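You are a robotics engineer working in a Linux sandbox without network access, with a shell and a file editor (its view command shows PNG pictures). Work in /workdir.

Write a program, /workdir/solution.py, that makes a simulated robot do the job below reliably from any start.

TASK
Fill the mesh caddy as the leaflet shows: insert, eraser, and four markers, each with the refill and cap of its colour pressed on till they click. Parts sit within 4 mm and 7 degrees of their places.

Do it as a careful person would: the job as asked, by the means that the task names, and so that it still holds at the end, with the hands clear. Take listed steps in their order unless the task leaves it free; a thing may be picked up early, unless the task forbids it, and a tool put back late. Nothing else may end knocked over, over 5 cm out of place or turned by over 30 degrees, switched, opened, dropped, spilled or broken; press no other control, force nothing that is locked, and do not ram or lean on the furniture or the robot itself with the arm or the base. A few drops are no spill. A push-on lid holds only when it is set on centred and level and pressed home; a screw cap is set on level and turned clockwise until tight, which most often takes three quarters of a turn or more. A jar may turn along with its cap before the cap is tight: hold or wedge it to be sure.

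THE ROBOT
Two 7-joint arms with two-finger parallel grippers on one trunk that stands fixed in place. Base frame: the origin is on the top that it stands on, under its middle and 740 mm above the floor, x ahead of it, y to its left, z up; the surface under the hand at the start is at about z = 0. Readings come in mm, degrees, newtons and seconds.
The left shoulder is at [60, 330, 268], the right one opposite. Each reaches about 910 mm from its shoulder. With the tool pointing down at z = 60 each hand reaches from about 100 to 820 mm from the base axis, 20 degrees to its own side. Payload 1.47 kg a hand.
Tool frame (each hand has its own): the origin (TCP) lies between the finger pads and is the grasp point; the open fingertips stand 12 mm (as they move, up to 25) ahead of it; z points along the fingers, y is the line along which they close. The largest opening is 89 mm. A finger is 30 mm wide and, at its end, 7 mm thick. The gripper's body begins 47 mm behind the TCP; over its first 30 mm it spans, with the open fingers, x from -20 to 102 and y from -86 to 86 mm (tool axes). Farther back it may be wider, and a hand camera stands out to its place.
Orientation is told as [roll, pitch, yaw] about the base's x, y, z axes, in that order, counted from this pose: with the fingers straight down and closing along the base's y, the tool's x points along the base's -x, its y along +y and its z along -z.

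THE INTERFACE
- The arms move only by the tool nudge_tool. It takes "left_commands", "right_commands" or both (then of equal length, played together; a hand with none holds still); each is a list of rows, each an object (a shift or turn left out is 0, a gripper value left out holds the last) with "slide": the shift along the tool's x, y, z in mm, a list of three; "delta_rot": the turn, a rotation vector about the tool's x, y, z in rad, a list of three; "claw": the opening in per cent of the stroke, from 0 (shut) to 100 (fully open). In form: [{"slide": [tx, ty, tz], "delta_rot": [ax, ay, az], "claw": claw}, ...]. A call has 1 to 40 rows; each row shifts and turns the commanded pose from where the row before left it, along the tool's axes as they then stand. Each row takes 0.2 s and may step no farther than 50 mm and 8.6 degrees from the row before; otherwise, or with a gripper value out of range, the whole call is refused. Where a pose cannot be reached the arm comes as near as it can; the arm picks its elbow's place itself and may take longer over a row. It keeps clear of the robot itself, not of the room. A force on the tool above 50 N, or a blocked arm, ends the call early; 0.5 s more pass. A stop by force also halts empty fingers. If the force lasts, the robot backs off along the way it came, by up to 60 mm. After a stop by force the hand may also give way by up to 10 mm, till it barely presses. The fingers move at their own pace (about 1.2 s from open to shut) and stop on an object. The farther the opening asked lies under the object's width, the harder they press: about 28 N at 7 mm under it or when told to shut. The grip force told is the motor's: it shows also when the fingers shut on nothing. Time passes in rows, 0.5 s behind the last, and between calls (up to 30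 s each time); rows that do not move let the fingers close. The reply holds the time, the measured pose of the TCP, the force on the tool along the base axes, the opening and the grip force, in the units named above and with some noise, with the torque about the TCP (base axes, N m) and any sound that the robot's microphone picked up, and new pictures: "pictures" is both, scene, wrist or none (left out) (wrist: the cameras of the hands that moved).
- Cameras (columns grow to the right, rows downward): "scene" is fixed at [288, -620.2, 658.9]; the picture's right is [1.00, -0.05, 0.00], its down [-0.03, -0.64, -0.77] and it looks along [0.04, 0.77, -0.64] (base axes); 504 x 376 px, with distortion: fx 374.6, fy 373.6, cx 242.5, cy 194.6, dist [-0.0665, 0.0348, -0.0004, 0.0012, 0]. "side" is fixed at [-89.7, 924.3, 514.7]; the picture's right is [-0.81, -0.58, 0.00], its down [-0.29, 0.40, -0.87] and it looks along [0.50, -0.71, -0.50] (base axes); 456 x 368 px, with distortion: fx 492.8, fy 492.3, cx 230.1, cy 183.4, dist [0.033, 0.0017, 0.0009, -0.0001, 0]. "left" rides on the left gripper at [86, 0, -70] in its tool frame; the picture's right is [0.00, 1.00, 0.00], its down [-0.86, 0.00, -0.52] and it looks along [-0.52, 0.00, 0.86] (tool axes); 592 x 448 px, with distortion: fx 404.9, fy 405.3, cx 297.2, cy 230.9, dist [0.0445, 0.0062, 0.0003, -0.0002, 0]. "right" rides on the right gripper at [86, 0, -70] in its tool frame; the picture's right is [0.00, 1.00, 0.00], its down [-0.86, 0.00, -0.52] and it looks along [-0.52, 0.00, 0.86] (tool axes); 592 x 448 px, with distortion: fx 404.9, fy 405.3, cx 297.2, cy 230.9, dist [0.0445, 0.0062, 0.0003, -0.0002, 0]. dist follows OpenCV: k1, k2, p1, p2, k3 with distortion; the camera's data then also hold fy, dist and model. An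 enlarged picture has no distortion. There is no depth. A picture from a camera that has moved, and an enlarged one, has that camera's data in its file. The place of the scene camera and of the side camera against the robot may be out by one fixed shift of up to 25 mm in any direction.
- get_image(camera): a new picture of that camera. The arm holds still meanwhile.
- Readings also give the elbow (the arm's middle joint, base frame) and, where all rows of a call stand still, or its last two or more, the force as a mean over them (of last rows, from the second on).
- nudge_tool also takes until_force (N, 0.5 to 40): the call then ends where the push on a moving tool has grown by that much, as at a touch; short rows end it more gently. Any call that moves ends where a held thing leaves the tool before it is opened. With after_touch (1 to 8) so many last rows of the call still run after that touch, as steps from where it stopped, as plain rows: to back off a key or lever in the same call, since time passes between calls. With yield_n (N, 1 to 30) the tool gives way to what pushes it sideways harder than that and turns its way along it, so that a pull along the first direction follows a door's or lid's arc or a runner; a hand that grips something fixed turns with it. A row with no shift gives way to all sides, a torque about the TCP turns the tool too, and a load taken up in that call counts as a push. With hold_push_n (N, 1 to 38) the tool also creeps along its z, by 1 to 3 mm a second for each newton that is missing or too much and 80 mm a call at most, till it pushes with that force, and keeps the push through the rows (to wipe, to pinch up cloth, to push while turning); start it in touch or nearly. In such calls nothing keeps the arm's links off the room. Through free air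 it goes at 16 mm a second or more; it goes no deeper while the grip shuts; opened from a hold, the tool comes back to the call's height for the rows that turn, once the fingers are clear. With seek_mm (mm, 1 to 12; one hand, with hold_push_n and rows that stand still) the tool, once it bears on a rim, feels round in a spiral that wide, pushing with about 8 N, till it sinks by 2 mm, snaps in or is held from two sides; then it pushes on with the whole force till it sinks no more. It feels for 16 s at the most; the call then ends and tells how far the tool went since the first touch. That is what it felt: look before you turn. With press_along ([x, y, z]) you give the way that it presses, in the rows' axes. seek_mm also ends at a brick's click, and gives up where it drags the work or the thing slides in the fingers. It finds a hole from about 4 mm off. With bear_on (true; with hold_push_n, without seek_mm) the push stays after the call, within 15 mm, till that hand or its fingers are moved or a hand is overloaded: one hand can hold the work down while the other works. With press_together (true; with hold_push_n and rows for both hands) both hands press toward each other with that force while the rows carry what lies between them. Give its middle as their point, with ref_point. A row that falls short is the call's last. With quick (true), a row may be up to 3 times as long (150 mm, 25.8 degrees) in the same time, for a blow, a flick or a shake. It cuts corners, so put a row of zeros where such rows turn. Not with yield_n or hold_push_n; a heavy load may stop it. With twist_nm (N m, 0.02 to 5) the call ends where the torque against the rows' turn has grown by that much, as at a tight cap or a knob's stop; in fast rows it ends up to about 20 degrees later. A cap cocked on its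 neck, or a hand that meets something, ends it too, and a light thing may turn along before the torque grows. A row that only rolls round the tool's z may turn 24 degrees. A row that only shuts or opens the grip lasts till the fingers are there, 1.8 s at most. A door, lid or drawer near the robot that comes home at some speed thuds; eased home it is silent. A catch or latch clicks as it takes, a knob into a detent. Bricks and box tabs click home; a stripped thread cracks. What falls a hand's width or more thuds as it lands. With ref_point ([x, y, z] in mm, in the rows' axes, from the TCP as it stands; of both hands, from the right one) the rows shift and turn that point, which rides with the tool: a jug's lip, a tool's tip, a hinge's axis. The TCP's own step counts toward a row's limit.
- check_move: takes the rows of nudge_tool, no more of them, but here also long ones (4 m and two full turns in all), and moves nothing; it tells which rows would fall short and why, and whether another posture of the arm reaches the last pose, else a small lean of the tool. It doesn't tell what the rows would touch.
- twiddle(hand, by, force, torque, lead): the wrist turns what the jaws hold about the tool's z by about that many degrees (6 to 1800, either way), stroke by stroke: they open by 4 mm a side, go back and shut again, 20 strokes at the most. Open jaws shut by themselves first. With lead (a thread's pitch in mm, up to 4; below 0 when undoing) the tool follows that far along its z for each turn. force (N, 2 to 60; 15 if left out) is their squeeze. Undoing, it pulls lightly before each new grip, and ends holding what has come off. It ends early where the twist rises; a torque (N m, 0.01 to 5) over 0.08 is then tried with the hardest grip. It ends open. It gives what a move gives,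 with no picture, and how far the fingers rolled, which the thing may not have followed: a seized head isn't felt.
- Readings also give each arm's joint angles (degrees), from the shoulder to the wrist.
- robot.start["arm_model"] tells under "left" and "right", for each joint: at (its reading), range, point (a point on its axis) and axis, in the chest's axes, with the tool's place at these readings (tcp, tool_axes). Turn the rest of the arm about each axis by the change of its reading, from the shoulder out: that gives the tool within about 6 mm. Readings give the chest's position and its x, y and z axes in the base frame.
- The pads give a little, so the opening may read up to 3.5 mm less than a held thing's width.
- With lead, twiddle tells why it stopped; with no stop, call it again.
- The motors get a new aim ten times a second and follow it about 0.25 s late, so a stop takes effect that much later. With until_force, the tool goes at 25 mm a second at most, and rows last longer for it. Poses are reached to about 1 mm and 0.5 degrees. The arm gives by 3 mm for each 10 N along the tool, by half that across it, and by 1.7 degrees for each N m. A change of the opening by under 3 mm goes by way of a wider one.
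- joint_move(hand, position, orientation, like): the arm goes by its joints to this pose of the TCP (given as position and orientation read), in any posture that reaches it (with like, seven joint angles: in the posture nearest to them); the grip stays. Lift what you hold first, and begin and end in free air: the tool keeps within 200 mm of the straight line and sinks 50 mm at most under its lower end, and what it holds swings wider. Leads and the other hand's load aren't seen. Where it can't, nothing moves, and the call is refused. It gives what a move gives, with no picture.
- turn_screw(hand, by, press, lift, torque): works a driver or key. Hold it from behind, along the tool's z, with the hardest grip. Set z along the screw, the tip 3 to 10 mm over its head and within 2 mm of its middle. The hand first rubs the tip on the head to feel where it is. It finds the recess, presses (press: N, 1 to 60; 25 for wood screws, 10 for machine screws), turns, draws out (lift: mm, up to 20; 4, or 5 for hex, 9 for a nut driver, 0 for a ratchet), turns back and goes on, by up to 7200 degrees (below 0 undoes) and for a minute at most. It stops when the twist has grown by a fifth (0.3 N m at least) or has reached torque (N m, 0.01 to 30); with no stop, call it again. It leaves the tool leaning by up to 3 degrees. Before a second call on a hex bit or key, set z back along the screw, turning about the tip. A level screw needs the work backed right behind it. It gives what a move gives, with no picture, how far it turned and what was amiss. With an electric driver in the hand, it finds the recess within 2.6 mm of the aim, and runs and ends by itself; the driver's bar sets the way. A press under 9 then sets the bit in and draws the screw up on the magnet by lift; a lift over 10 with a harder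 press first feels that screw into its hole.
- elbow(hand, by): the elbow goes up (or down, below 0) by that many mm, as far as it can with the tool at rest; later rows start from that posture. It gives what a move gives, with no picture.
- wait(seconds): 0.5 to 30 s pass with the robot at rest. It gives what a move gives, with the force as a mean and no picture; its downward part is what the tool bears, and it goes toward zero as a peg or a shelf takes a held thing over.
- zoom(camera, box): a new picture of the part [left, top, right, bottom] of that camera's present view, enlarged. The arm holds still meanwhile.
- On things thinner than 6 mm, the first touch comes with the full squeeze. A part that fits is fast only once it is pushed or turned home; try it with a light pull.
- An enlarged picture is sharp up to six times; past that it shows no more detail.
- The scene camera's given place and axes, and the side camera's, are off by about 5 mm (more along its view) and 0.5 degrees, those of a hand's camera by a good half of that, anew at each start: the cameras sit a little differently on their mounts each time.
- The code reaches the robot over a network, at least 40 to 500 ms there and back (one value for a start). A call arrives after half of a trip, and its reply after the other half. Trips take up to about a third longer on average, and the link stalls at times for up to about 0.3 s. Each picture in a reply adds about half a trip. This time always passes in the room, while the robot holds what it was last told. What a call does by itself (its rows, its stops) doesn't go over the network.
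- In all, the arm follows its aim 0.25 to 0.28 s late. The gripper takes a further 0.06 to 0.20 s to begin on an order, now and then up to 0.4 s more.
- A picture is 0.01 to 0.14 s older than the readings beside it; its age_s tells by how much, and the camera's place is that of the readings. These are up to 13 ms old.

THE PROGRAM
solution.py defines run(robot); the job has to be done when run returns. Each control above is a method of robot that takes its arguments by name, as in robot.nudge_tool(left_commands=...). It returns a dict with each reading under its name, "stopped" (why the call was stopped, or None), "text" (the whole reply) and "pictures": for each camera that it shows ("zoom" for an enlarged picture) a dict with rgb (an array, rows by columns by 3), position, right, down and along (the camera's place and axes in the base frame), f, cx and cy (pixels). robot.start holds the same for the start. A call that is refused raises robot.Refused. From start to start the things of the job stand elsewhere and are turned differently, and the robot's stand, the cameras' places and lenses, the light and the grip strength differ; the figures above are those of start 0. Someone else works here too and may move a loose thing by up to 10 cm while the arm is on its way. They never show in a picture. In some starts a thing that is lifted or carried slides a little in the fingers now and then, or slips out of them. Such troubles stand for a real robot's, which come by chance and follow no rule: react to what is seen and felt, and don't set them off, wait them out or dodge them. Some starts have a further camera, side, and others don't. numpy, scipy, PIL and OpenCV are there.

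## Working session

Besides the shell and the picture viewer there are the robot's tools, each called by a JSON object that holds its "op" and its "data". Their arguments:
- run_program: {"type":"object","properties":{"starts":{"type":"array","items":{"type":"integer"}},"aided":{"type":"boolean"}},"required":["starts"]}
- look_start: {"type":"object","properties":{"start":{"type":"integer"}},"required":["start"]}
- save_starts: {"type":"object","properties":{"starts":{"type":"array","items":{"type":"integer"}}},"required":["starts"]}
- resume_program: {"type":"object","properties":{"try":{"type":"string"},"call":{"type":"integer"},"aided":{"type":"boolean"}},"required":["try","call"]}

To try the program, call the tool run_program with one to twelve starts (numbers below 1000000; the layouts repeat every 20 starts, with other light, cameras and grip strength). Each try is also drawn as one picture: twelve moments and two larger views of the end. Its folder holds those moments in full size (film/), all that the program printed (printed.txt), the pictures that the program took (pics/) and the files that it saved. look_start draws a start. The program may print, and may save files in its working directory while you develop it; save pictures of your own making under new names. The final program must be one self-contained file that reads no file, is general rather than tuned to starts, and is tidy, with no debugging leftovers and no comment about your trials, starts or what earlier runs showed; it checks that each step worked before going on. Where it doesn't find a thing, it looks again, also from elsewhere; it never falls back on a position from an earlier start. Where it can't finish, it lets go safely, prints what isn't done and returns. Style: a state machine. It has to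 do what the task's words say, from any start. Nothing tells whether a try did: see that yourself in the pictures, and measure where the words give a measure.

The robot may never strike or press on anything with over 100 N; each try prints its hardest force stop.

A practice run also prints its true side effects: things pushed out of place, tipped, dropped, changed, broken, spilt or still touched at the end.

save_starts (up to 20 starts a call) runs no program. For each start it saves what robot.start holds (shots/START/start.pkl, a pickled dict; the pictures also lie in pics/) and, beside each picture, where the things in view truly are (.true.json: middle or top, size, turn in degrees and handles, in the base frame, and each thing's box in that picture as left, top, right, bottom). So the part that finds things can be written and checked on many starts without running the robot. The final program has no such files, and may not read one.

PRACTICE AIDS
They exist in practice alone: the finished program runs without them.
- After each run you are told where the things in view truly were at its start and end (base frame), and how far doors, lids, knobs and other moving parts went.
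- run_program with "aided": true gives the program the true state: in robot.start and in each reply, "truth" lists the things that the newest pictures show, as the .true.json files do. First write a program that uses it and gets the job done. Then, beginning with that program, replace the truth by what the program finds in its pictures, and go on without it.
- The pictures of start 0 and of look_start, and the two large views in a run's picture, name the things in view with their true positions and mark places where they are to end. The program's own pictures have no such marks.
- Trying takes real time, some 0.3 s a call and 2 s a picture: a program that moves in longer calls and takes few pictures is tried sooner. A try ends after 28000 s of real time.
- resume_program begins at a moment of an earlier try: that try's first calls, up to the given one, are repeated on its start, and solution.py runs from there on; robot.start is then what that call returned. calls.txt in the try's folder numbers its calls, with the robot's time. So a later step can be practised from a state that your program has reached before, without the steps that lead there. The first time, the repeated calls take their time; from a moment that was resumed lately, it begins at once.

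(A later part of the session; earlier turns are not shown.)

View /workdir/v/scenes0.png

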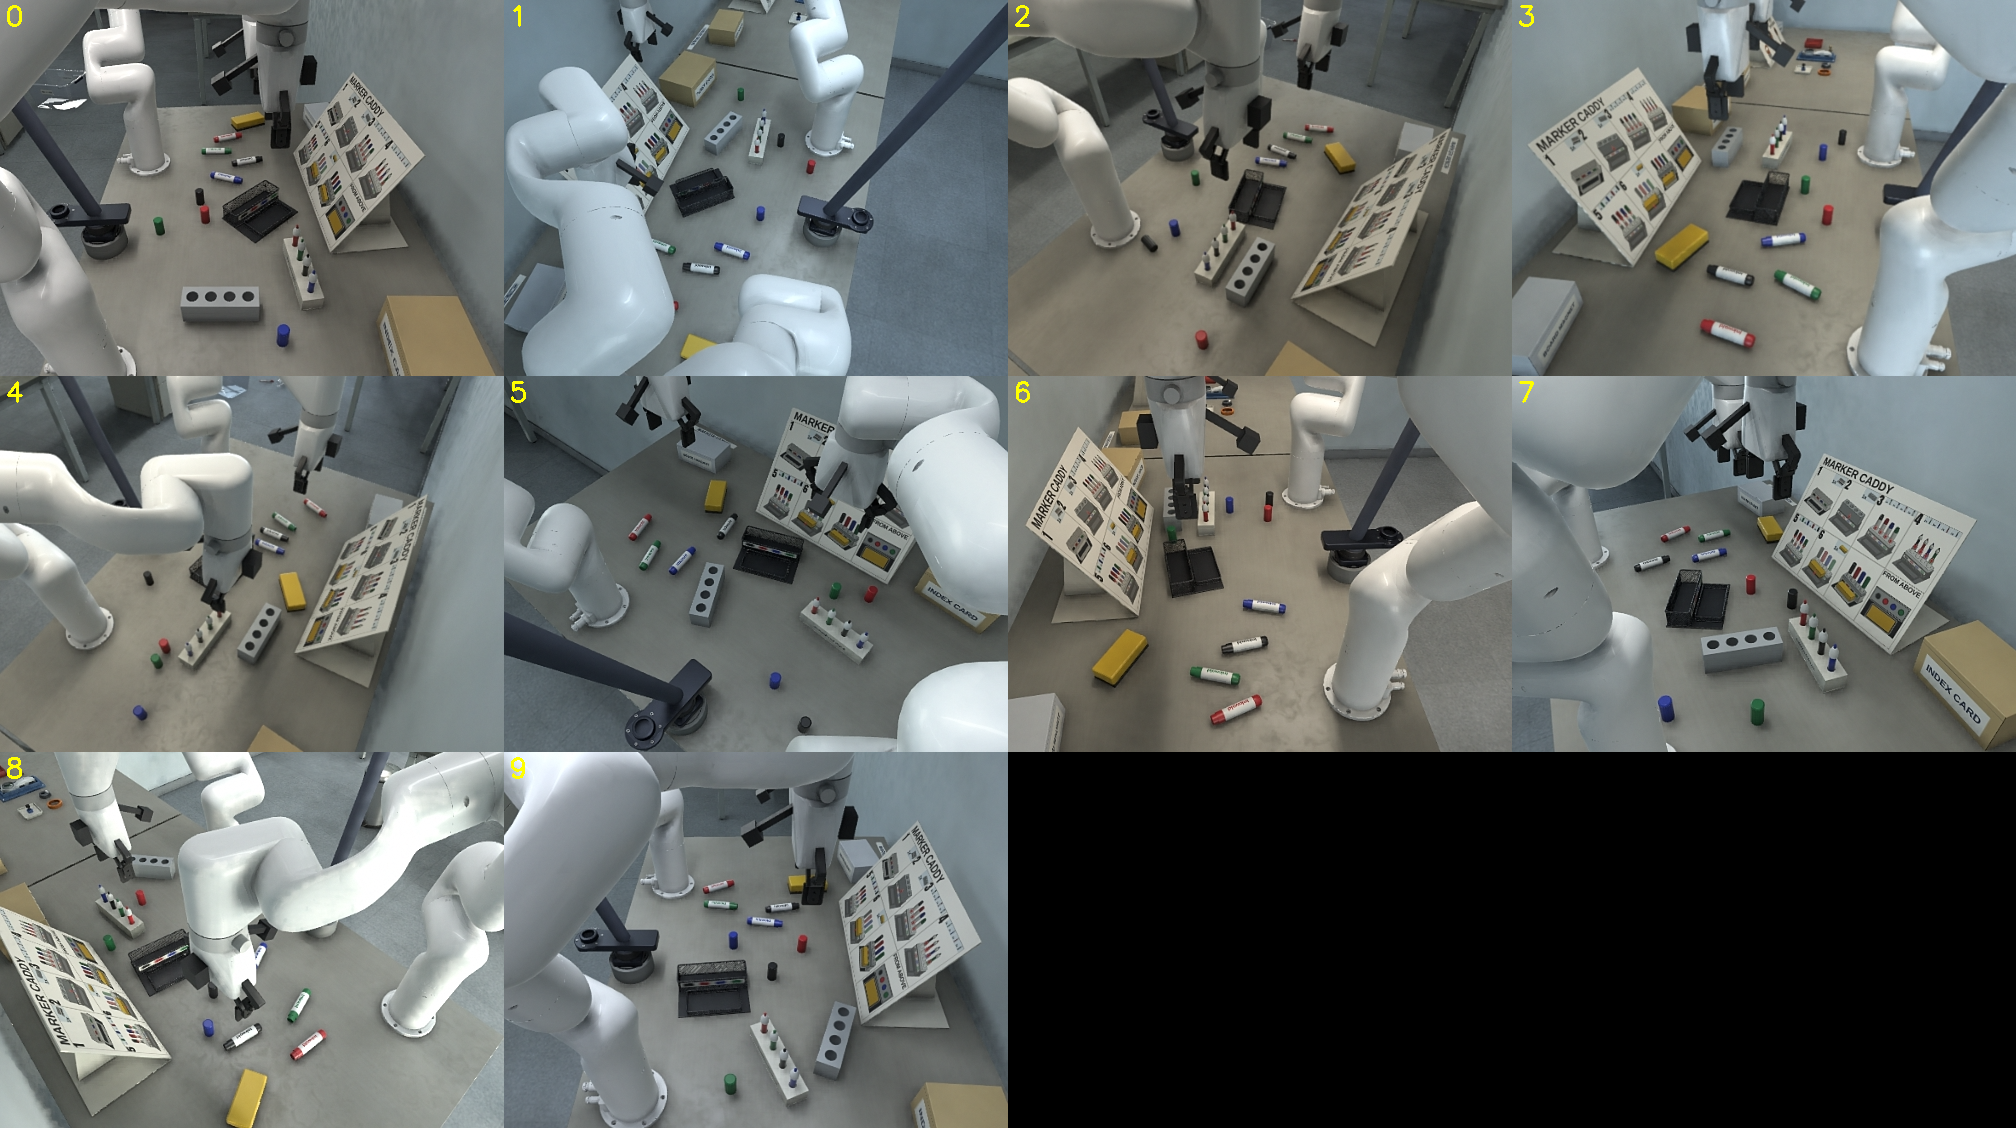

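View /workdir/v/scenes10.png

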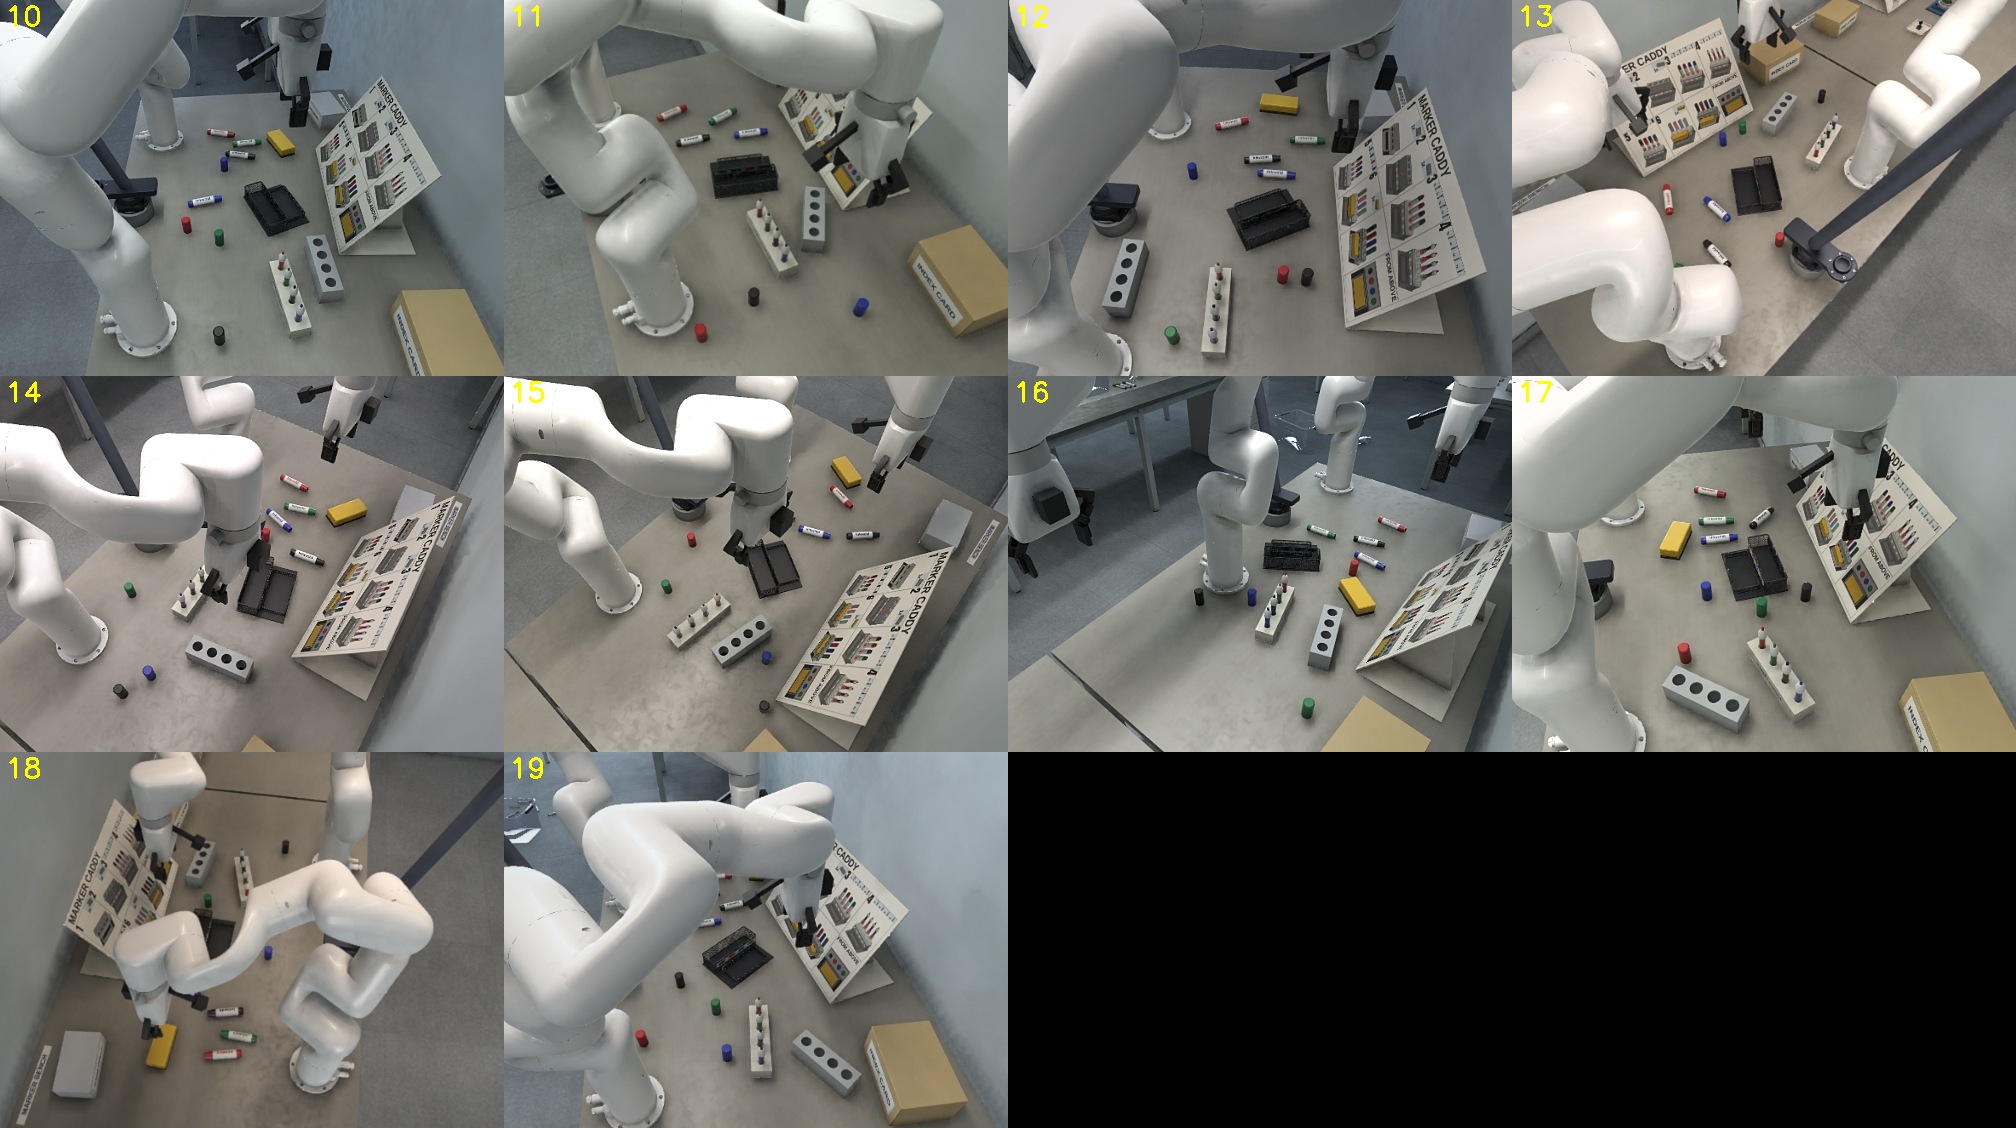

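```bash
cd /workdir; cat > summ.py <<'E'
import json,glob,pickle
for s in range(20):
    T={}
    for f in glob.glob(f'shots/{s}/pics/*.true.json'):
        for t in json.load(open(f))['things']: T[t['name']]=t
    st=pickle.load(open(f'shots/{s}/start.pkl','rb'))
    o=[]
    for n in sorted(T, key=lambda n:n.split()[::-1]):
        t=T[n]
        if n.endswith('refill'): continue
        nn=n.replace(' marker barrel','B').replace(' pen cap','C').replace('black','k').replace('blue','b').replace('green','g').replace('red','r').split()[-1]
        c=t['centre']
        o.append(f"{nn}({c[0]:.0f},{c[1]:.0f}" + (f",{t['yaw']:.0f}" if not nn.endswith('C') or t['tilt'] else '') + (' LYING' if nn.endswith('C') and t['tilt'] else '')+(f" T{t['tilt']}" if not nn.endswith('C') and not nn.endswith('B') and t['tilt'] else '')+(f" T{t['tilt']}" if nn.endswith('B') and t['tilt']!=90 else '')+')')
    print(s,len(st['pictures']),' '.join(o))
E
python3 summ.py; cat shots/*/pics/*.true.json | python3 -c "
import sys,re
print(set(re.findall(r'\"name\": \"([^\"]*)\", \"centre\": [^\]]*\], \"size\": (\[[^\]]*\])',sys.stdin.read())))"
```

```text
0 4 kB(359,315,102) bB(294,234,67) gB(266,378,87) rB(304,459,106) caddy(378,79,40) kC(222,140) bC(388,-273) gC(126,34) rC(237,68) eraser(378,556,22) insert(274,-200,177) leaflet(614,150,-87)
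1 4 kB(265,211,101) bB(208,139,89) gB(398,188,88) rB(324,338,113) box(585,-440,-95) caddy(361,-16,44) kC(193,-274) bC(171,13) gC(389,-444) rC(77,-197) eraser(171,399,-180) insert(375,-240,77)
2 4 kB(285,154,89) bB(280,94,110) gB(297,244,102) rB(336,327,112) caddy(327,-63,105) kC(172,-325,74 LYING) bC(201,-261) gC(135,-88) rC(426,-455) eraser(452,212,138) insert(429,-271,-86) rack(339,-258,-84)
3 4 kB(352,218,83) bB(268,95,113) gB(222,212,68) rB(320,345,81) caddy(351,-39,89) kC(171,-387) bC(220,-280) gC(248,-106) rC(183,4) eraser(468,170,68) insert(492,-247,-91) rack(350,-279,-95)
4 4 kB(346,202,90) bB(357,148,90) gB(351,268,72) rB(417,377,68) caddy(270,8,82) kC(109,-133) bC(322,-441) gC(280,-323) rC(274,-280) eraser(486,26,127) insert(467,-136,89) rack(350,-208,-93)
5 4 kB(445,258,102) bB(278,271,96) gB(237,351,110) rB(289,448,105) caddy(430,103,-69) kC(127,-212) bC(164,-113) gC(439,-94) rC(485,-167) eraser(511,359,32) insert(235,140,-153) rack(345,-151,-94)
6 4 kB(265,220,101) bB(216,116,75) gB(325,288,75) rB(287,361,113) caddy(382,-21,-78) kC(167,-296) bC(285,-273) gC(440,-141) rC(178,-224) eraser(511,240,61) insert(447,-259,-86) rack(350,-245,-90)
7 4 kB(218,220,97) bB(367,193,90) gB(417,286,92) rB(318,345,108) caddy(278,17,61) kC(466,-77) bC(128,-241) gC(263,-312) rC(404,12) eraser(576,242,-101) insert(296,-175,167) rack(427,-233,-98)
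8 4 kB(392,114,81) bB(214,-25,115) gB(238,144,107) rB(297,225,85) caddy(399,-167,170) kC(367,-20) bC(438,51) gC(479,-320) rC(322,-410) eraser(479,223,-152) insert(226,-508,130) rack(405,-392,-85)
9 4 kB(379,215,100) bB(327,154,80) gB(206,227,82) rB(197,314,115) caddy(198,-78,5) kC(336,-31) bC(243,73) gC(241,-310) rC(416,59) eraser(461,317,-176) insert(453,-219,-113) leaflet(628,32,-93)
10 4 kB(307,213,73) bB(189,20,100) gB(335,274,93) rB(251,339,72) box(635,420,-83) caddy(381,-21,108) kC(210,-371) bC(252,159) gC(223,-121) rC(142,-72) eraser(443,256,108) insert(454,-236,91)
11 4 kB(275,106,84) bB(433,68,77) gB(389,168,106) rB(257,242,103) caddy(352,-66,166) kC(235,-392) bC(420,-498) rC(112,-420) eraser(134,68,-145) insert(439,-272,59) leaflet(640,-65,-95) rack(326,-283,-91)
12 4 kB(332,208,98) bB(371,159,88) gB(451,288,90) rB(239,339,112) caddy(355,30,-152) kC(443,-126) bC(161,144) gC(190,-265) rC(394,-124) eraser(370,426,-6) insert(75,-155,-91) leaflet(614,-11,-90)
13 4 kB(174,153,87) bB(273,63,90) gB(178,233,106) rB(394,138,58) caddy(248,-62,144) kC(342,-473) bC(437,-111) gC(430,-188) rC(85,17) eraser(413,256,135) insert(383,-311,104) leaflet(586,-78,-95)
14 4 kB(400,180,99) bB(270,250,73) gB(300,321,107) rB(235,404,87) caddy(363,37,106) kC(230,-373) bC(256,-306) gC(75,-167) rC(271,173) eraser(424,380,-123) insert(371,-191,9) rack(218,-68,-87)
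15 4 kB(461,255,135) bB(346,171,112) gB(225,167,94) rB(332,336,72) caddy(325,-1,147) kC(545,-305) bC(477,-213) gC(154,-237) rC(99,-87) eraser(288,428,153) insert(407,-220,77) rack(290,-250,-97)
16 4 kB(308,61,106) bB(348,-27,84) gB(165,16,94) rB(330,195,84) caddy(151,-139,-147) kC(66,-442) bC(174,-362) gC(446,-542) rC(330,-98) eraser(383,-189,143) insert(387,-363,-73) leaflet(584,-187,-93)
17 4 kB(437,222,133) bB(312,157,90) gB(314,231,83) rB(311,366,62) caddy(378,35,-86) kC(478,-69) bC(261,-26) gC(372,-93) rC(202,-179) eraser(203,166,-111) insert(233,-284,-37) leaflet(644,55,-89)
18 4 kB(305,218,104) bB(425,165,66) gB(260,278,89) rB(291,333,103) caddy(390,5,-92) kC(213,-370) bC(217,29) gC(418,-122) rC(267,20) eraser(449,336,-93) insert(464,-257,-97) leaflet(636,-46,-89)
19 4 kB(367,252,97) bB(268,185,93) gB(283,324,86) rB(337,419,78) caddy(340,25,33) kC(178,-31) bC(267,-261) gC(259,-132) rC(79,-188) eraser(479,427,-107) insert(470,-328,-57) rack(346,-240,-99)
{('red refill', '[16.0, 16.0, 94.0]'), ('black marker barrel', '[21.0, 21.0, 95.0]'), ('mesh caddy', '[160.0, 123.0, 44.0]'), ('black refill', '[16.0, 16.0, 94.0]'), ('blue marker barrel', '[21.0, 21.0, 95.0]'), ('blue pen cap', '[23.0, 23.0, 45.0]'), ('pen insert', '[150.0, 46.0, 52.0]'), ('blue refill', '[16.0, 16.0, 94.0]'), ('black pen cap', '[23.0, 23.0, 45.0]'), ('board eraser', '[110.0, 50.0, 32.0]'), ('green marker barrel', '[21.0, 21.0, 95.0]'), ('green refill', '[16.0, 16.0, 94.0]'), ('index card box', '[180.0, 130.0, 90.0]'), ('red pen cap', '[23.0, 23.0, 45.0]'), ('leaflet', '[420.0, 193.0, 265.0]'), ('red marker barrel', '[21.0, 21.0, 95.0]'), ('green pen cap', '[23.0, 23.0, 45.0]'), ('board magnet box', '[150.0, 90.0, 60.0]'), ('refill rack', '[170.0, 44.0, 36.0]')}
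```

```bash
cd /workdir; cat > lib0.py <<'E'
import numpy as np, cv2, pickle
from scipy.spatial.transform import Rotation as Rot
R0=np.diag([-1.,1.,-1.])
def rpy(r,p,y): return Rot.from_euler('xyz',[r,p,y],degrees=True).as_matrix()@R0
def to_rpy(R): return Rot.from_matrix(R@R0).as_euler('xyz',degrees=True).tolist()
class B:
    def __init__(s,robot):
        s.r=robot; s.last=robot.start; s.n=0
    def pose(s,h): return np.array(s.last[h+'_position']), rpy(*s.last[h+'_orientation'])
    def rows(s,h,p1,R1,step=45,rstep=8,claw=None):
        p,R=s.pose(h); p1=np.array(p1,float)
        rv=Rot.from_matrix(R.T@R1).as_rotvec()
        n=int(max(1,np.ceil(np.linalg.norm(p1-p)/step),np.ceil(np.degrees(np.linalg.norm(rv))/rstep)))
        out=[]
        for i in range(n):
            Ri=R@Rot.from_rotvec(rv*i/n).as_matrix()
            d={'slide':(Ri.T@(p1-p)/n).tolist(),'delta_rot':(rv/n).tolist()}
            if claw is not None: d['claw']=claw
            out.append(d)
        return out
    def go(s,h,p1,R1=None,step=45,claw=None,**k):
        if R1 is None: R1=s.pose(h)[1]
        rows=s.rows(h,p1,R1,step=step,claw=claw)
        for i in range(0,len(rows),40):
            s.last=s.r.nudge_tool(**{h+'_commands':rows[i:i+40]},**k)
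        print('go',h,np.round(p1,1),'->',s.last[h+'_position'],s.last[h+'_orientation'],s.last['stopped'],s.last[h+'_joint angles'])
        return s.last
    def save(s,name,pic):
        cv2.imwrite(name+'.png',pic['rgb'][:,:,::-1]); pickle.dump(pic,open(name+'.pkl','wb'))
    def pic(s,cam,name):
        r=s.r.get_image(camera=cam); s.save(name,r['pictures'][cam]); return r
    def zoom(s,cam,box,name):
        r=s.r.zoom(camera=cam,box=box); s.save(name,r['pictures']['zoom']); return r
E
cat lib0.py > solution.py; cat >> solution.py <<'E'
def run(robot):
    b=B(robot)
    b.go('left',[300,400,300])
    b.go('right',[380,150,260],rpy(0,-25,0))
    r=b.pic('right','leaf'); print(r['text'])
    r=b.zoom('right',[0,0,296,224],'z1'); print(r['text']); print({k:(v if k!='rgb' else v.shape) for k,v in r['pictures']['zoom'].items()})
    b.zoom('right',[296,0,592,224],'z2')
    b.zoom('right',[0,180,296,404],'z3')
    b.zoom('right',[296,180,592,404],'z4')
E
```

```text
(no output)
```

{"op": "run_program", "data": {"starts": [0]}}

```text
start 0: the program ran to its end; ended at 6 s after 7 calls; force stops 0; side effects: none; picture: runs/002_start0/film.png
truly, at the start (base frame, mm): mesh caddy middle [378.0, 79.0, 22.0], turned 40.0 degrees; pen insert middle [274.0, -200.0, 26.0], turned 177.0 degrees; board eraser middle [378.0, 556.0, 16.0], turned 22.0 degrees; black marker barrel middle [359.0, 315.0, 10.0], turned 102.0 degrees; red marker barrel middle [304.0, 459.0, 10.0], turned 106.0 degrees; blue marker barrel middle [294.0, 234.0, 10.0], turned 67.0 degrees; green marker barrel middle [266.0, 378.0, 10.0], turned 87.0 degrees; black refill middle [451.0, -144.0, 51.0], turned -85.0 degrees; black pen cap middle [222.0, 140.0, 23.0],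 turned 90.0 degrees; red refill middle [444.0, -60.0, 51.0], turned -85.0 degrees; red pen cap middle [237.0, 68.0, 23.0], turned -52.0 degrees; blue refill middle [455.0, -186.0, 51.0], turned -85.0 degrees; blue pen cap middle [388.0, -273.0, 23.0], turned -37.0 degrees; green refill middle [448.0, -102.0, 51.0], turned -85.0 degrees; green pen cap middle [126.0, 34.0, 23.0], turned -62.0 degrees; leaflet middle [614.0, 150.0, 133.0], turned -87.0 degrees
truly, at the end (base frame, mm): mesh caddy middle [378.0, 79.0, 22.0], turned 40.0 degrees; pen insert middle [274.0, -200.0, 26.0], turned 177.0 degrees; board eraser middle [378.0, 556.0, 16.0], turned 22.0 degrees; black marker barrel middle [359.0, 315.0, 10.0], turned 102.0 degrees; red marker barrel middle [304.0, 459.0, 10.0], turned 106.0 degrees; blue marker barrel middle [294.0, 234.0, 10.0], turned 67.0 degrees; green marker barrel middle [266.0, 378.0, 10.0], turned 87.0 degrees; black refill middle [451.0, -144.0, 51.0], turned -85.0 degrees; black pen cap middle [222.0, 140.0, 23.0], turned 90.0 degrees; red refill middle [444.0, -60.0, 51.0], turned -85.0 degrees; red pen cap middle [237.0, 68.0, 23.0], turned -52.0 degrees; blue refill middle [455.0, -186.0, 51.0], turned -85.0 degrees; blue pen cap middle [388.0, -273.0, 23.0], turned -37.0 degrees; green refill middle [448.0, -102.0, 51.0], turned -85.0 degrees; green pen cap middle [126.0, 34.0, 23.0], turned -62.0 degrees; leaflet middle [614.0, 150.0, 133.0], turned -87.0 degrees
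go left [300 400 300] -> [299.8, 399.3, 299.2] [-0.2, -0.3, 0.1] None [59.3, -73.4, -38.3, 138.9, -38.3, 105.9, -145.8]
go right [380 150 260] -> [380.0, 148.3, 260.2] [0.0, -25.0, -0.1] None [46.9, 11.4, 18.4, 103.0, -30.9, 58.7, -100.7]
taken
2.04 times; it has an f, cx and cy of its own
{'position': array([270.6, 148. , 285.5]), 'right': array([-0.0022,  1.    , -0.0012]), 'down': array([0.5555, 0.0022, 0.8315]), 'along': array([ 0.8315,  0.0011, -0.5555]), 'f': 826.4, 'cx': 593.0, 'cy': 464.1, 'age_s': 0.043, 'rgb': (450, 592, 3)}
```

```bash
cd /workdir; ls -R runs | head -50; cat runs/002_start0/calls.txt | cut -c1-200; cd runs/002_start0; python3 -c "
import cv2,numpy as np
z=[cv2.imread(f'z{i}.png') for i in (1,2,3,4)]
z=[cv2.resize(a,(592,450)) for a in z]
cv2.imwrite('/workdir/v/a.png',np.vstack([np.hstack(z[:2]),np.hstack(z[2:])])[::-1,::-1])"
```

```text
runs:
002_start0

runs/002_start0:
calls.txt
film
film.png
leaf.pkl
leaf.png
pics
printed.txt
solution.py
z1.pkl
z1.png
z2.pkl
z2.png
z3.pkl
z3.png
z4.pkl
z4.png

runs/002_start0/film:
00_0s.png
01_0s.png
02_0s.png
03_5s.png
04_5s.png
05_5s.png
06_5s.png
07_5s.png
08_5s.png
09_6s.png
10_6s.png
11_6s.png

runs/002_start0/pics:
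000_left.json
000_left.png
000_right.json
000_right.png
000_scene.json
000_scene.png
000_side.json
000_side.png
003_right.json
003_right.png
004_zoom.json
004_zoom.png
005_zoom.json
005_zoom.png
1 1.5 s nudge_tool
2 3.3 s nudge_tool
3 3.6 s get_image
4 4.1 s zoom
5 4.5 s zoom
6 4.9 s zoom
7 5.3 s zoom
```

View /workdir/v/a.png

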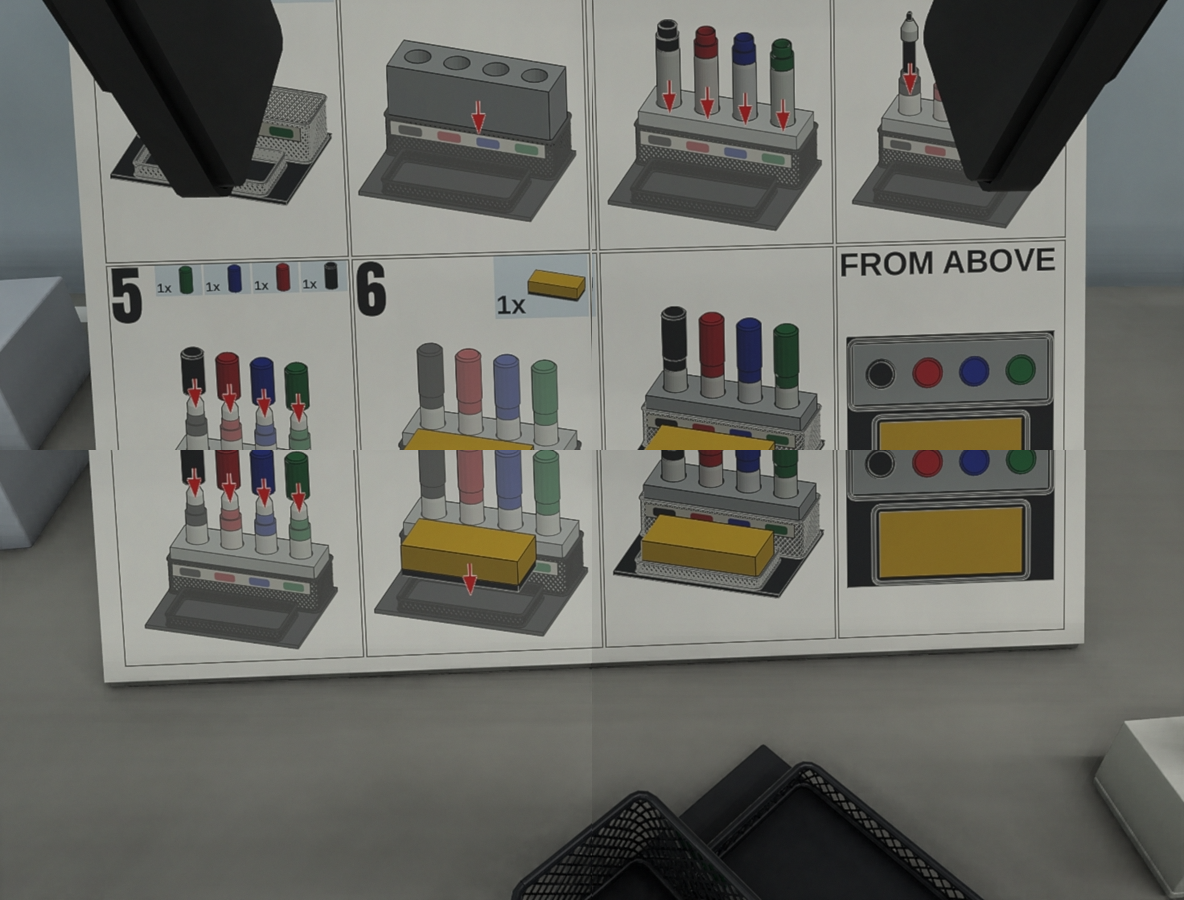

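```bash
cd /workdir; python3 -c "
import pickle,cv2,numpy as np
ims=[]
for s in range(20):
    st=pickle.load(open(f'shots/{s}/start.pkl','rb'))
    im=st['pictures']['right']['rgb'][::-1,::-1,::-1].copy()
    im=cv2.resize(im,(400,302),interpolation=cv2.INTER_AREA); cv2.putText(im,str(s),(5,25),0,0.9,(0,255,255),2); ims.append(im)
cv2.imwrite(f'v/a.png',np.vstack([np.hstack(ims[i:i+5]) for i in (0,5,10,15)]))
"
cat lib0.py > solution.py; cat >> solution.py <<'E'
def proj(pic,P):
    d=np.array(P,float)-pic['position']
    z=d@pic['along']
    return pic['cx']+pic['f']*(d@pic['right'])/z, pic['cy']+pic['f']*(d@pic['down'])/z
def look(b,h,P,name,size,dist=200,yaw=0,pitch=0):
    R=rpy(0,pitch,yaw)
    cam=np.array([86,0,-70.]); al=np.array([-.52,0,.854]); dn=np.array([-.854,0,-.52])
    d=al-0.15*dn; d/=np.linalg.norm(d)
    tcp=np.array(P)-R@(cam+d*dist)
    b.go(h,tcp,R)
    r=b.pic(h,name+'_full'); pic=r['pictures'][h]
    u,v=proj(pic,P); s=size/dist*pic['f']/2
    b.zoom(h,[int(u-s*1.32),int(v-s),int(u+s*1.32),int(v+s)],name)
def run(robot):
    b=B(robot)
    look(b,'left',[359,315,10],'barrel',110,dist=220,pitch=25)
    look(b,'left',[359,315,10],'barrel2',70,dist=220,pitch=0)
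    look(b,'left',[378,556,16],'eraser',130,dist=250,pitch=0)
    b.go('left',[300,450,300],rpy(0,0,0))
    look(b,'right',[378,79,22],'caddy_top',200,dist=300,pitch=25)
    look(b,'right',[378,79,22],'caddy_front',160,dist=300,pitch=-10,yaw=100)
    b.go('right',[380,0,250],rpy(0,0,0))
    look(b,'right',[237,68,23],'cap',70,dist=250,pitch=0)
    look(b,'right',[274,-200,26],'insert',140,dist=280,pitch=25)
    look(b,'right',[450,-120,51],'refills',140,dist=280,pitch=-35)
    look(b,'right',[444,-60,65],'refill',80,dist=280,pitch=-45)
    b.go('right',[380,150,330],rpy(0,-35,0))
    b.pic('right','leaf')
    b.zoom('right',[120,100,470,365],'leafz')
E
```

```text
(no output)
```

View /workdir/v/a.png

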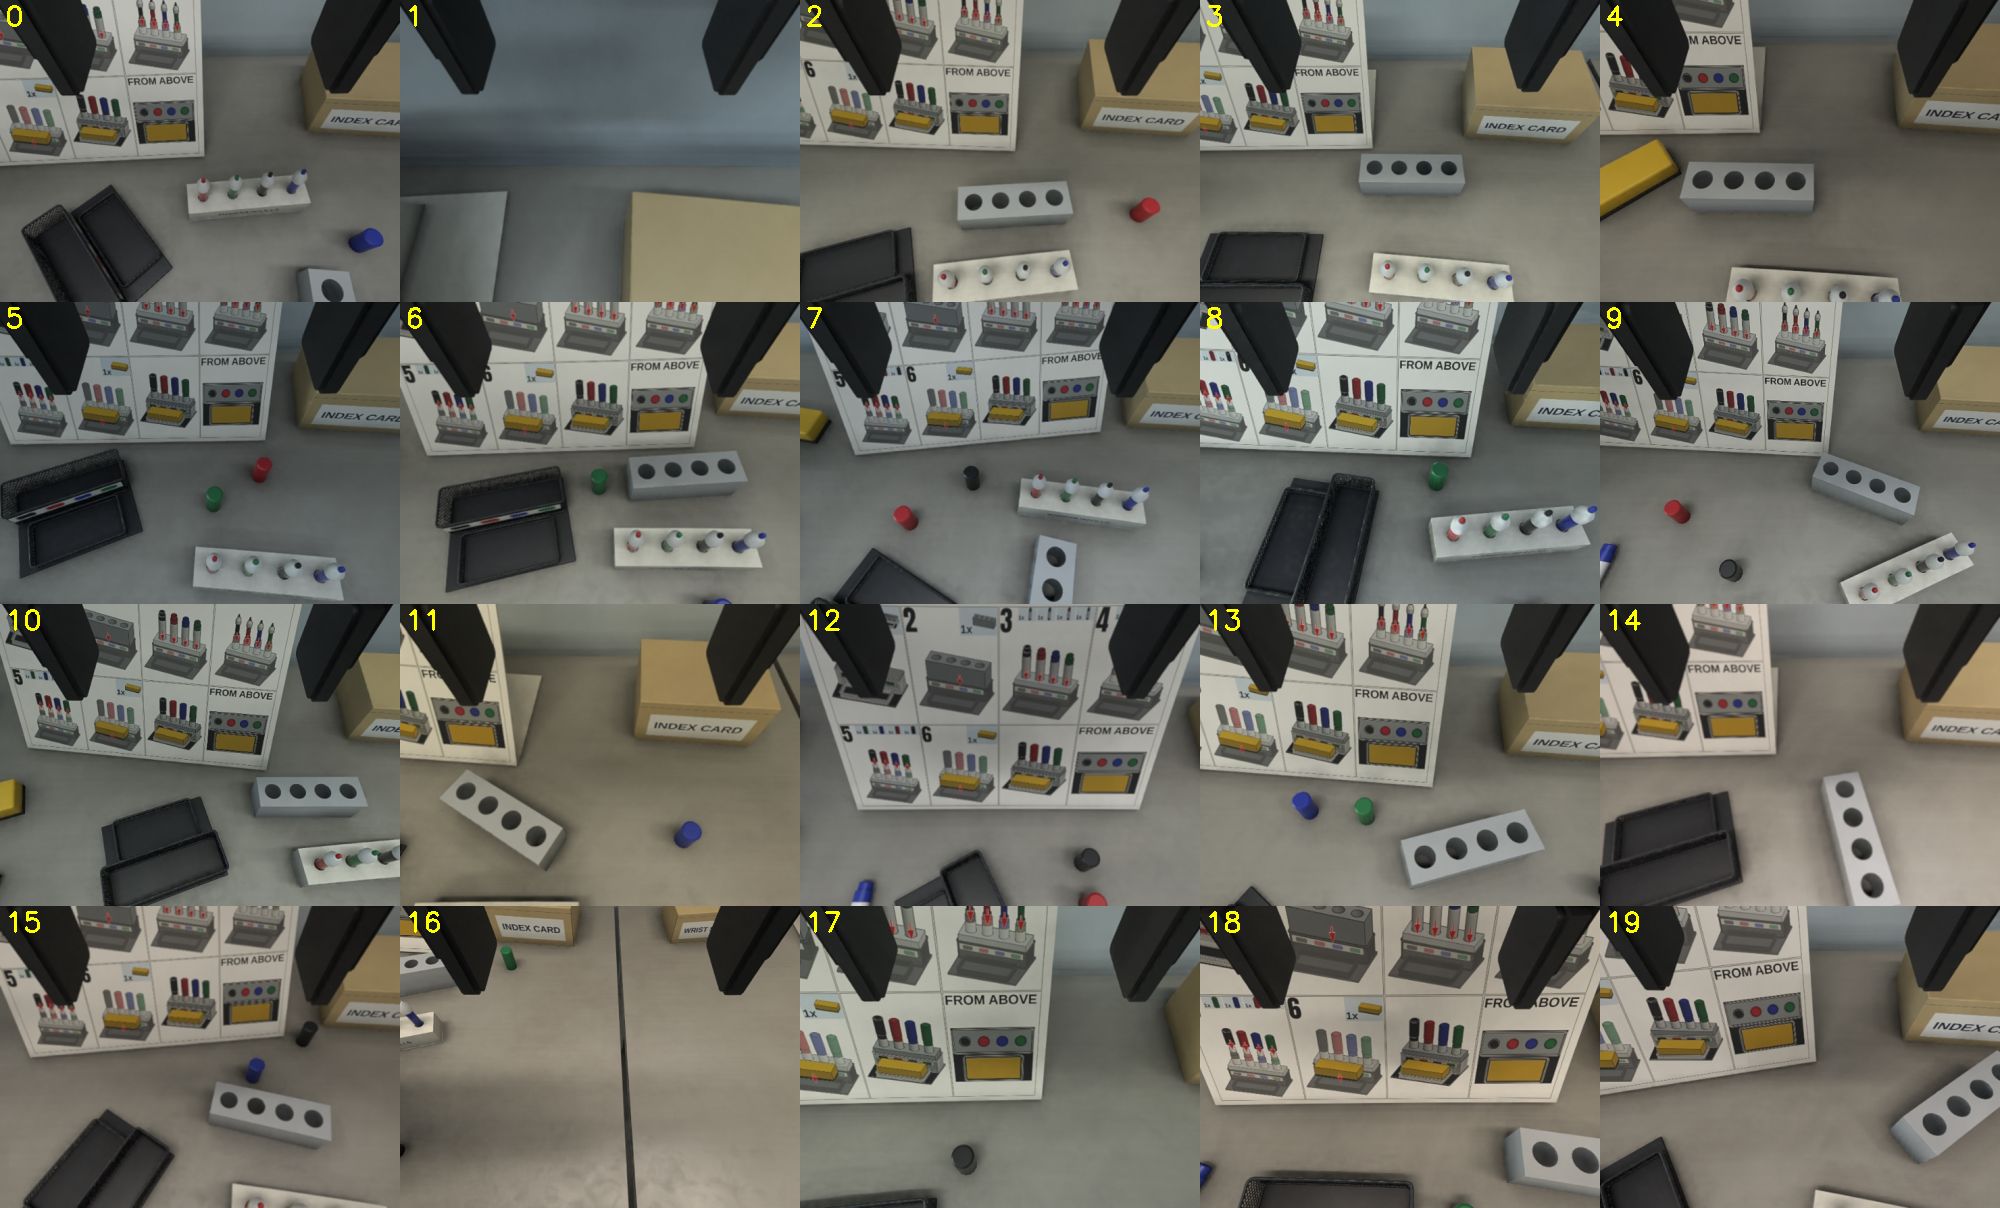

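{"op": "run_program", "data": {"starts": [0]}}

```text
start 0: the program ran to its end; ended at 37 s after 32 calls; force stops 0; side effects: none; picture: runs/003_start0/film.png
truly, at the start (base frame, mm): mesh caddy middle [378.0, 79.0, 22.0], turned 40.0 degrees; pen insert middle [274.0, -200.0, 26.0], turned 177.0 degrees; board eraser middle [378.0, 556.0, 16.0], turned 22.0 degrees; black marker barrel middle [359.0, 315.0, 10.0], turned 102.0 degrees; red marker barrel middle [304.0, 459.0, 10.0], turned 106.0 degrees; blue marker barrel middle [294.0, 234.0, 10.0], turned 67.0 degrees; green marker barrel middle [266.0, 378.0, 10.0], turned 87.0 degrees; black refill middle [451.0, -144.0, 51.0], turned -85.0 degrees; black pen cap middle [222.0, 140.0, 23.0], turned 90.0 degrees; red refill middle [444.0, -60.0, 51.0], turned -85.0 degrees; red pen cap middle [237.0, 68.0, 23.0], turned -52.0 degrees; blue refill middle [455.0, -186.0, 51.0], turned -85.0 degrees; blue pen cap middle [388.0, -273.0, 23.0], turned -37.0 degrees; green refill middle [448.0, -102.0, 51.0], turned -85.0 degrees; green pen cap middle [126.0, 34.0, 23.0], turned -62.0 degrees; leaflet middle [614.0, 150.0, 133.0], turned -87.0 degrees
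truly, at the end (base frame, mm): mesh caddy middle [378.0, 79.0, 22.0], turned 40.0 degrees; pen insert middle [274.0, -200.0, 26.0], turned 177.0 degrees; board eraser middle [378.0, 556.0, 16.0], turned 22.0 degrees; black marker barrel middle [359.0, 315.0, 10.0], turned 102.0 degrees; red marker barrel middle [304.0, 459.0, 10.0], turned 106.0 degrees; blue marker barrel middle [294.0, 234.0, 10.0], turned 67.0 degrees; green marker barrel middle [266.0, 378.0, 10.0], turned 87.0 degrees; black refill middle [451.0, -144.0, 51.0], turned -85.0 degrees; black pen cap middle [222.0, 140.0, 23.0], turned 90.0 degrees; red refill middle [444.0, -60.0, 51.0], turned -85.0 degrees; red pen cap middle [237.0, 68.0, 23.0], turned -52.0 degrees; blue refill middle [455.0, -186.0, 51.0], turned -85.0 degrees; blue pen cap middle [388.0, -273.0, 23.0], turned -37.0 degrees; green refill middle [448.0, -102.0, 51.0], turned -85.0 degrees; leaflet middle [614.0, 150.0, 133.0], turned -87.0 degrees; refill rack middle [449.0, -123.0, 18.0], turned -85.0 degrees
go left [415.8 315.  130.1] -> [415.6, 314.2, 129.7] [-0.1, 25.2, -0.1] None [105.5, -41.7, -93.6, 123.0, -32.9, 84.7, -147.5]
go left [359.7 315.  142.8] -> [359.6, 315.0, 142.6] [0.0, -0.4, -0.1] None [65.2, -52.6, -59.4, 154.2, -47.7, 67.9, -138.6]
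go left [367.1 556.  176.5] -> [364.9, 556.6, 176.8] [0.1, 0.1, 0.2] None [49.9, -60.2, -70.1, 135.0, -55.5, 82.0, -172.1]
go left [300 450 300] -> [302.4, 450.8, 301.5] [0.2, -0.1, 0.2] None [42.1, -63.8, -39.4, 136.9, -35.4, 98.7, -163.8]
go right [437.8  79.  222. ] -> [438.4, 77.8, 224.7] [0.0, 24.9, 0.0] None [35.6, 34.5, 6.8, 69.7, 12.5, 94.9, -139.2]
go right [389.4  14.3 220.1] -> [392.8, 21.4, 217.8] [2.6, -7.5, 90.9] None [-11.9, 104.1, 128.8, 111.4, -87.9, 123.2, -175.2]
go right [380   0 250] -> [379.6, -0.6, 249.5] [0.1, -0.2, 0.1] None [-14.0, 91.4, 125.7, 109.3, -78.4, 123.9, -81.8]
go right [226.1  68.  183.5] -> [227.1, 67.6, 185.2] [-0.1, 0.3, 0.0] None [-2.5, 94.3, 117.5, 121.6, -78.4, 115.5, -59.3]
go right [ 333.1 -200.   206. ] -> [332.5, -200.2, 205.8] [0.3, 25.0, 0.1] None [-51.8, 99.2, 120.2, 124.6, -50.8, 123.8, -91.4]
go right [ 323.6 -120.   192.2] -> [323.7, -119.8, 192.2] [-0.3, -35.0, 0.0] None [-47.9, 87.6, 125.3, 160.2, -89.3, 112.4, -73.3]
go right [295.1 -60.  182.1] -> [294.5, -60.2, 180.8] [-0.1, -45.2, 0.1] None [-30.7, 73.6, 118.3, 157.8, -94.3, 113.0, -56.2]
go right [380 150 330] -> [380.3, 149.0, 330.6] [0.0, -34.7, -0.1] None [6.1, 60.4, 107.8, 95.7, -93.0, 111.7, -80.4]
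```

```bash
cd /workdir; cat > mont.py <<'E'
import sys,cv2,numpy as np
# mont.py out cols w files...
out,cols,w=sys.argv[1],int(sys.argv[2]),int(sys.argv[3]); fs=sys.argv[4:]
h=int(w*0.757); ims=[]
for f in fs:
    a=cv2.imread(f)
    if a is None: a=np.zeros((h,w,3),np.uint8)
    a=cv2.resize(a,(w,h),interpolation=cv2.INTER_AREA if a.shape[1]>w else cv2.INTER_CUBIC); cv2.putText(a,f.split('/')[-1][:-4],(3,14),0,0.5,(0,255,255),1); ims.append(a)
while len(ims)%cols: ims.append(ims[0]*0)
cv2.imwrite(out,np.vstack([np.hstack(ims[i:i+cols]) for i in range(0,len(ims),cols)]))
E
cd runs/003_start0; python3 ../../mont.py ../../v/a.png 3 592 barrel.png barrel2.png eraser.png caddy_top.png caddy_front.png cap.png insert.png refills.png refill.png
```

```text
(no output)
```

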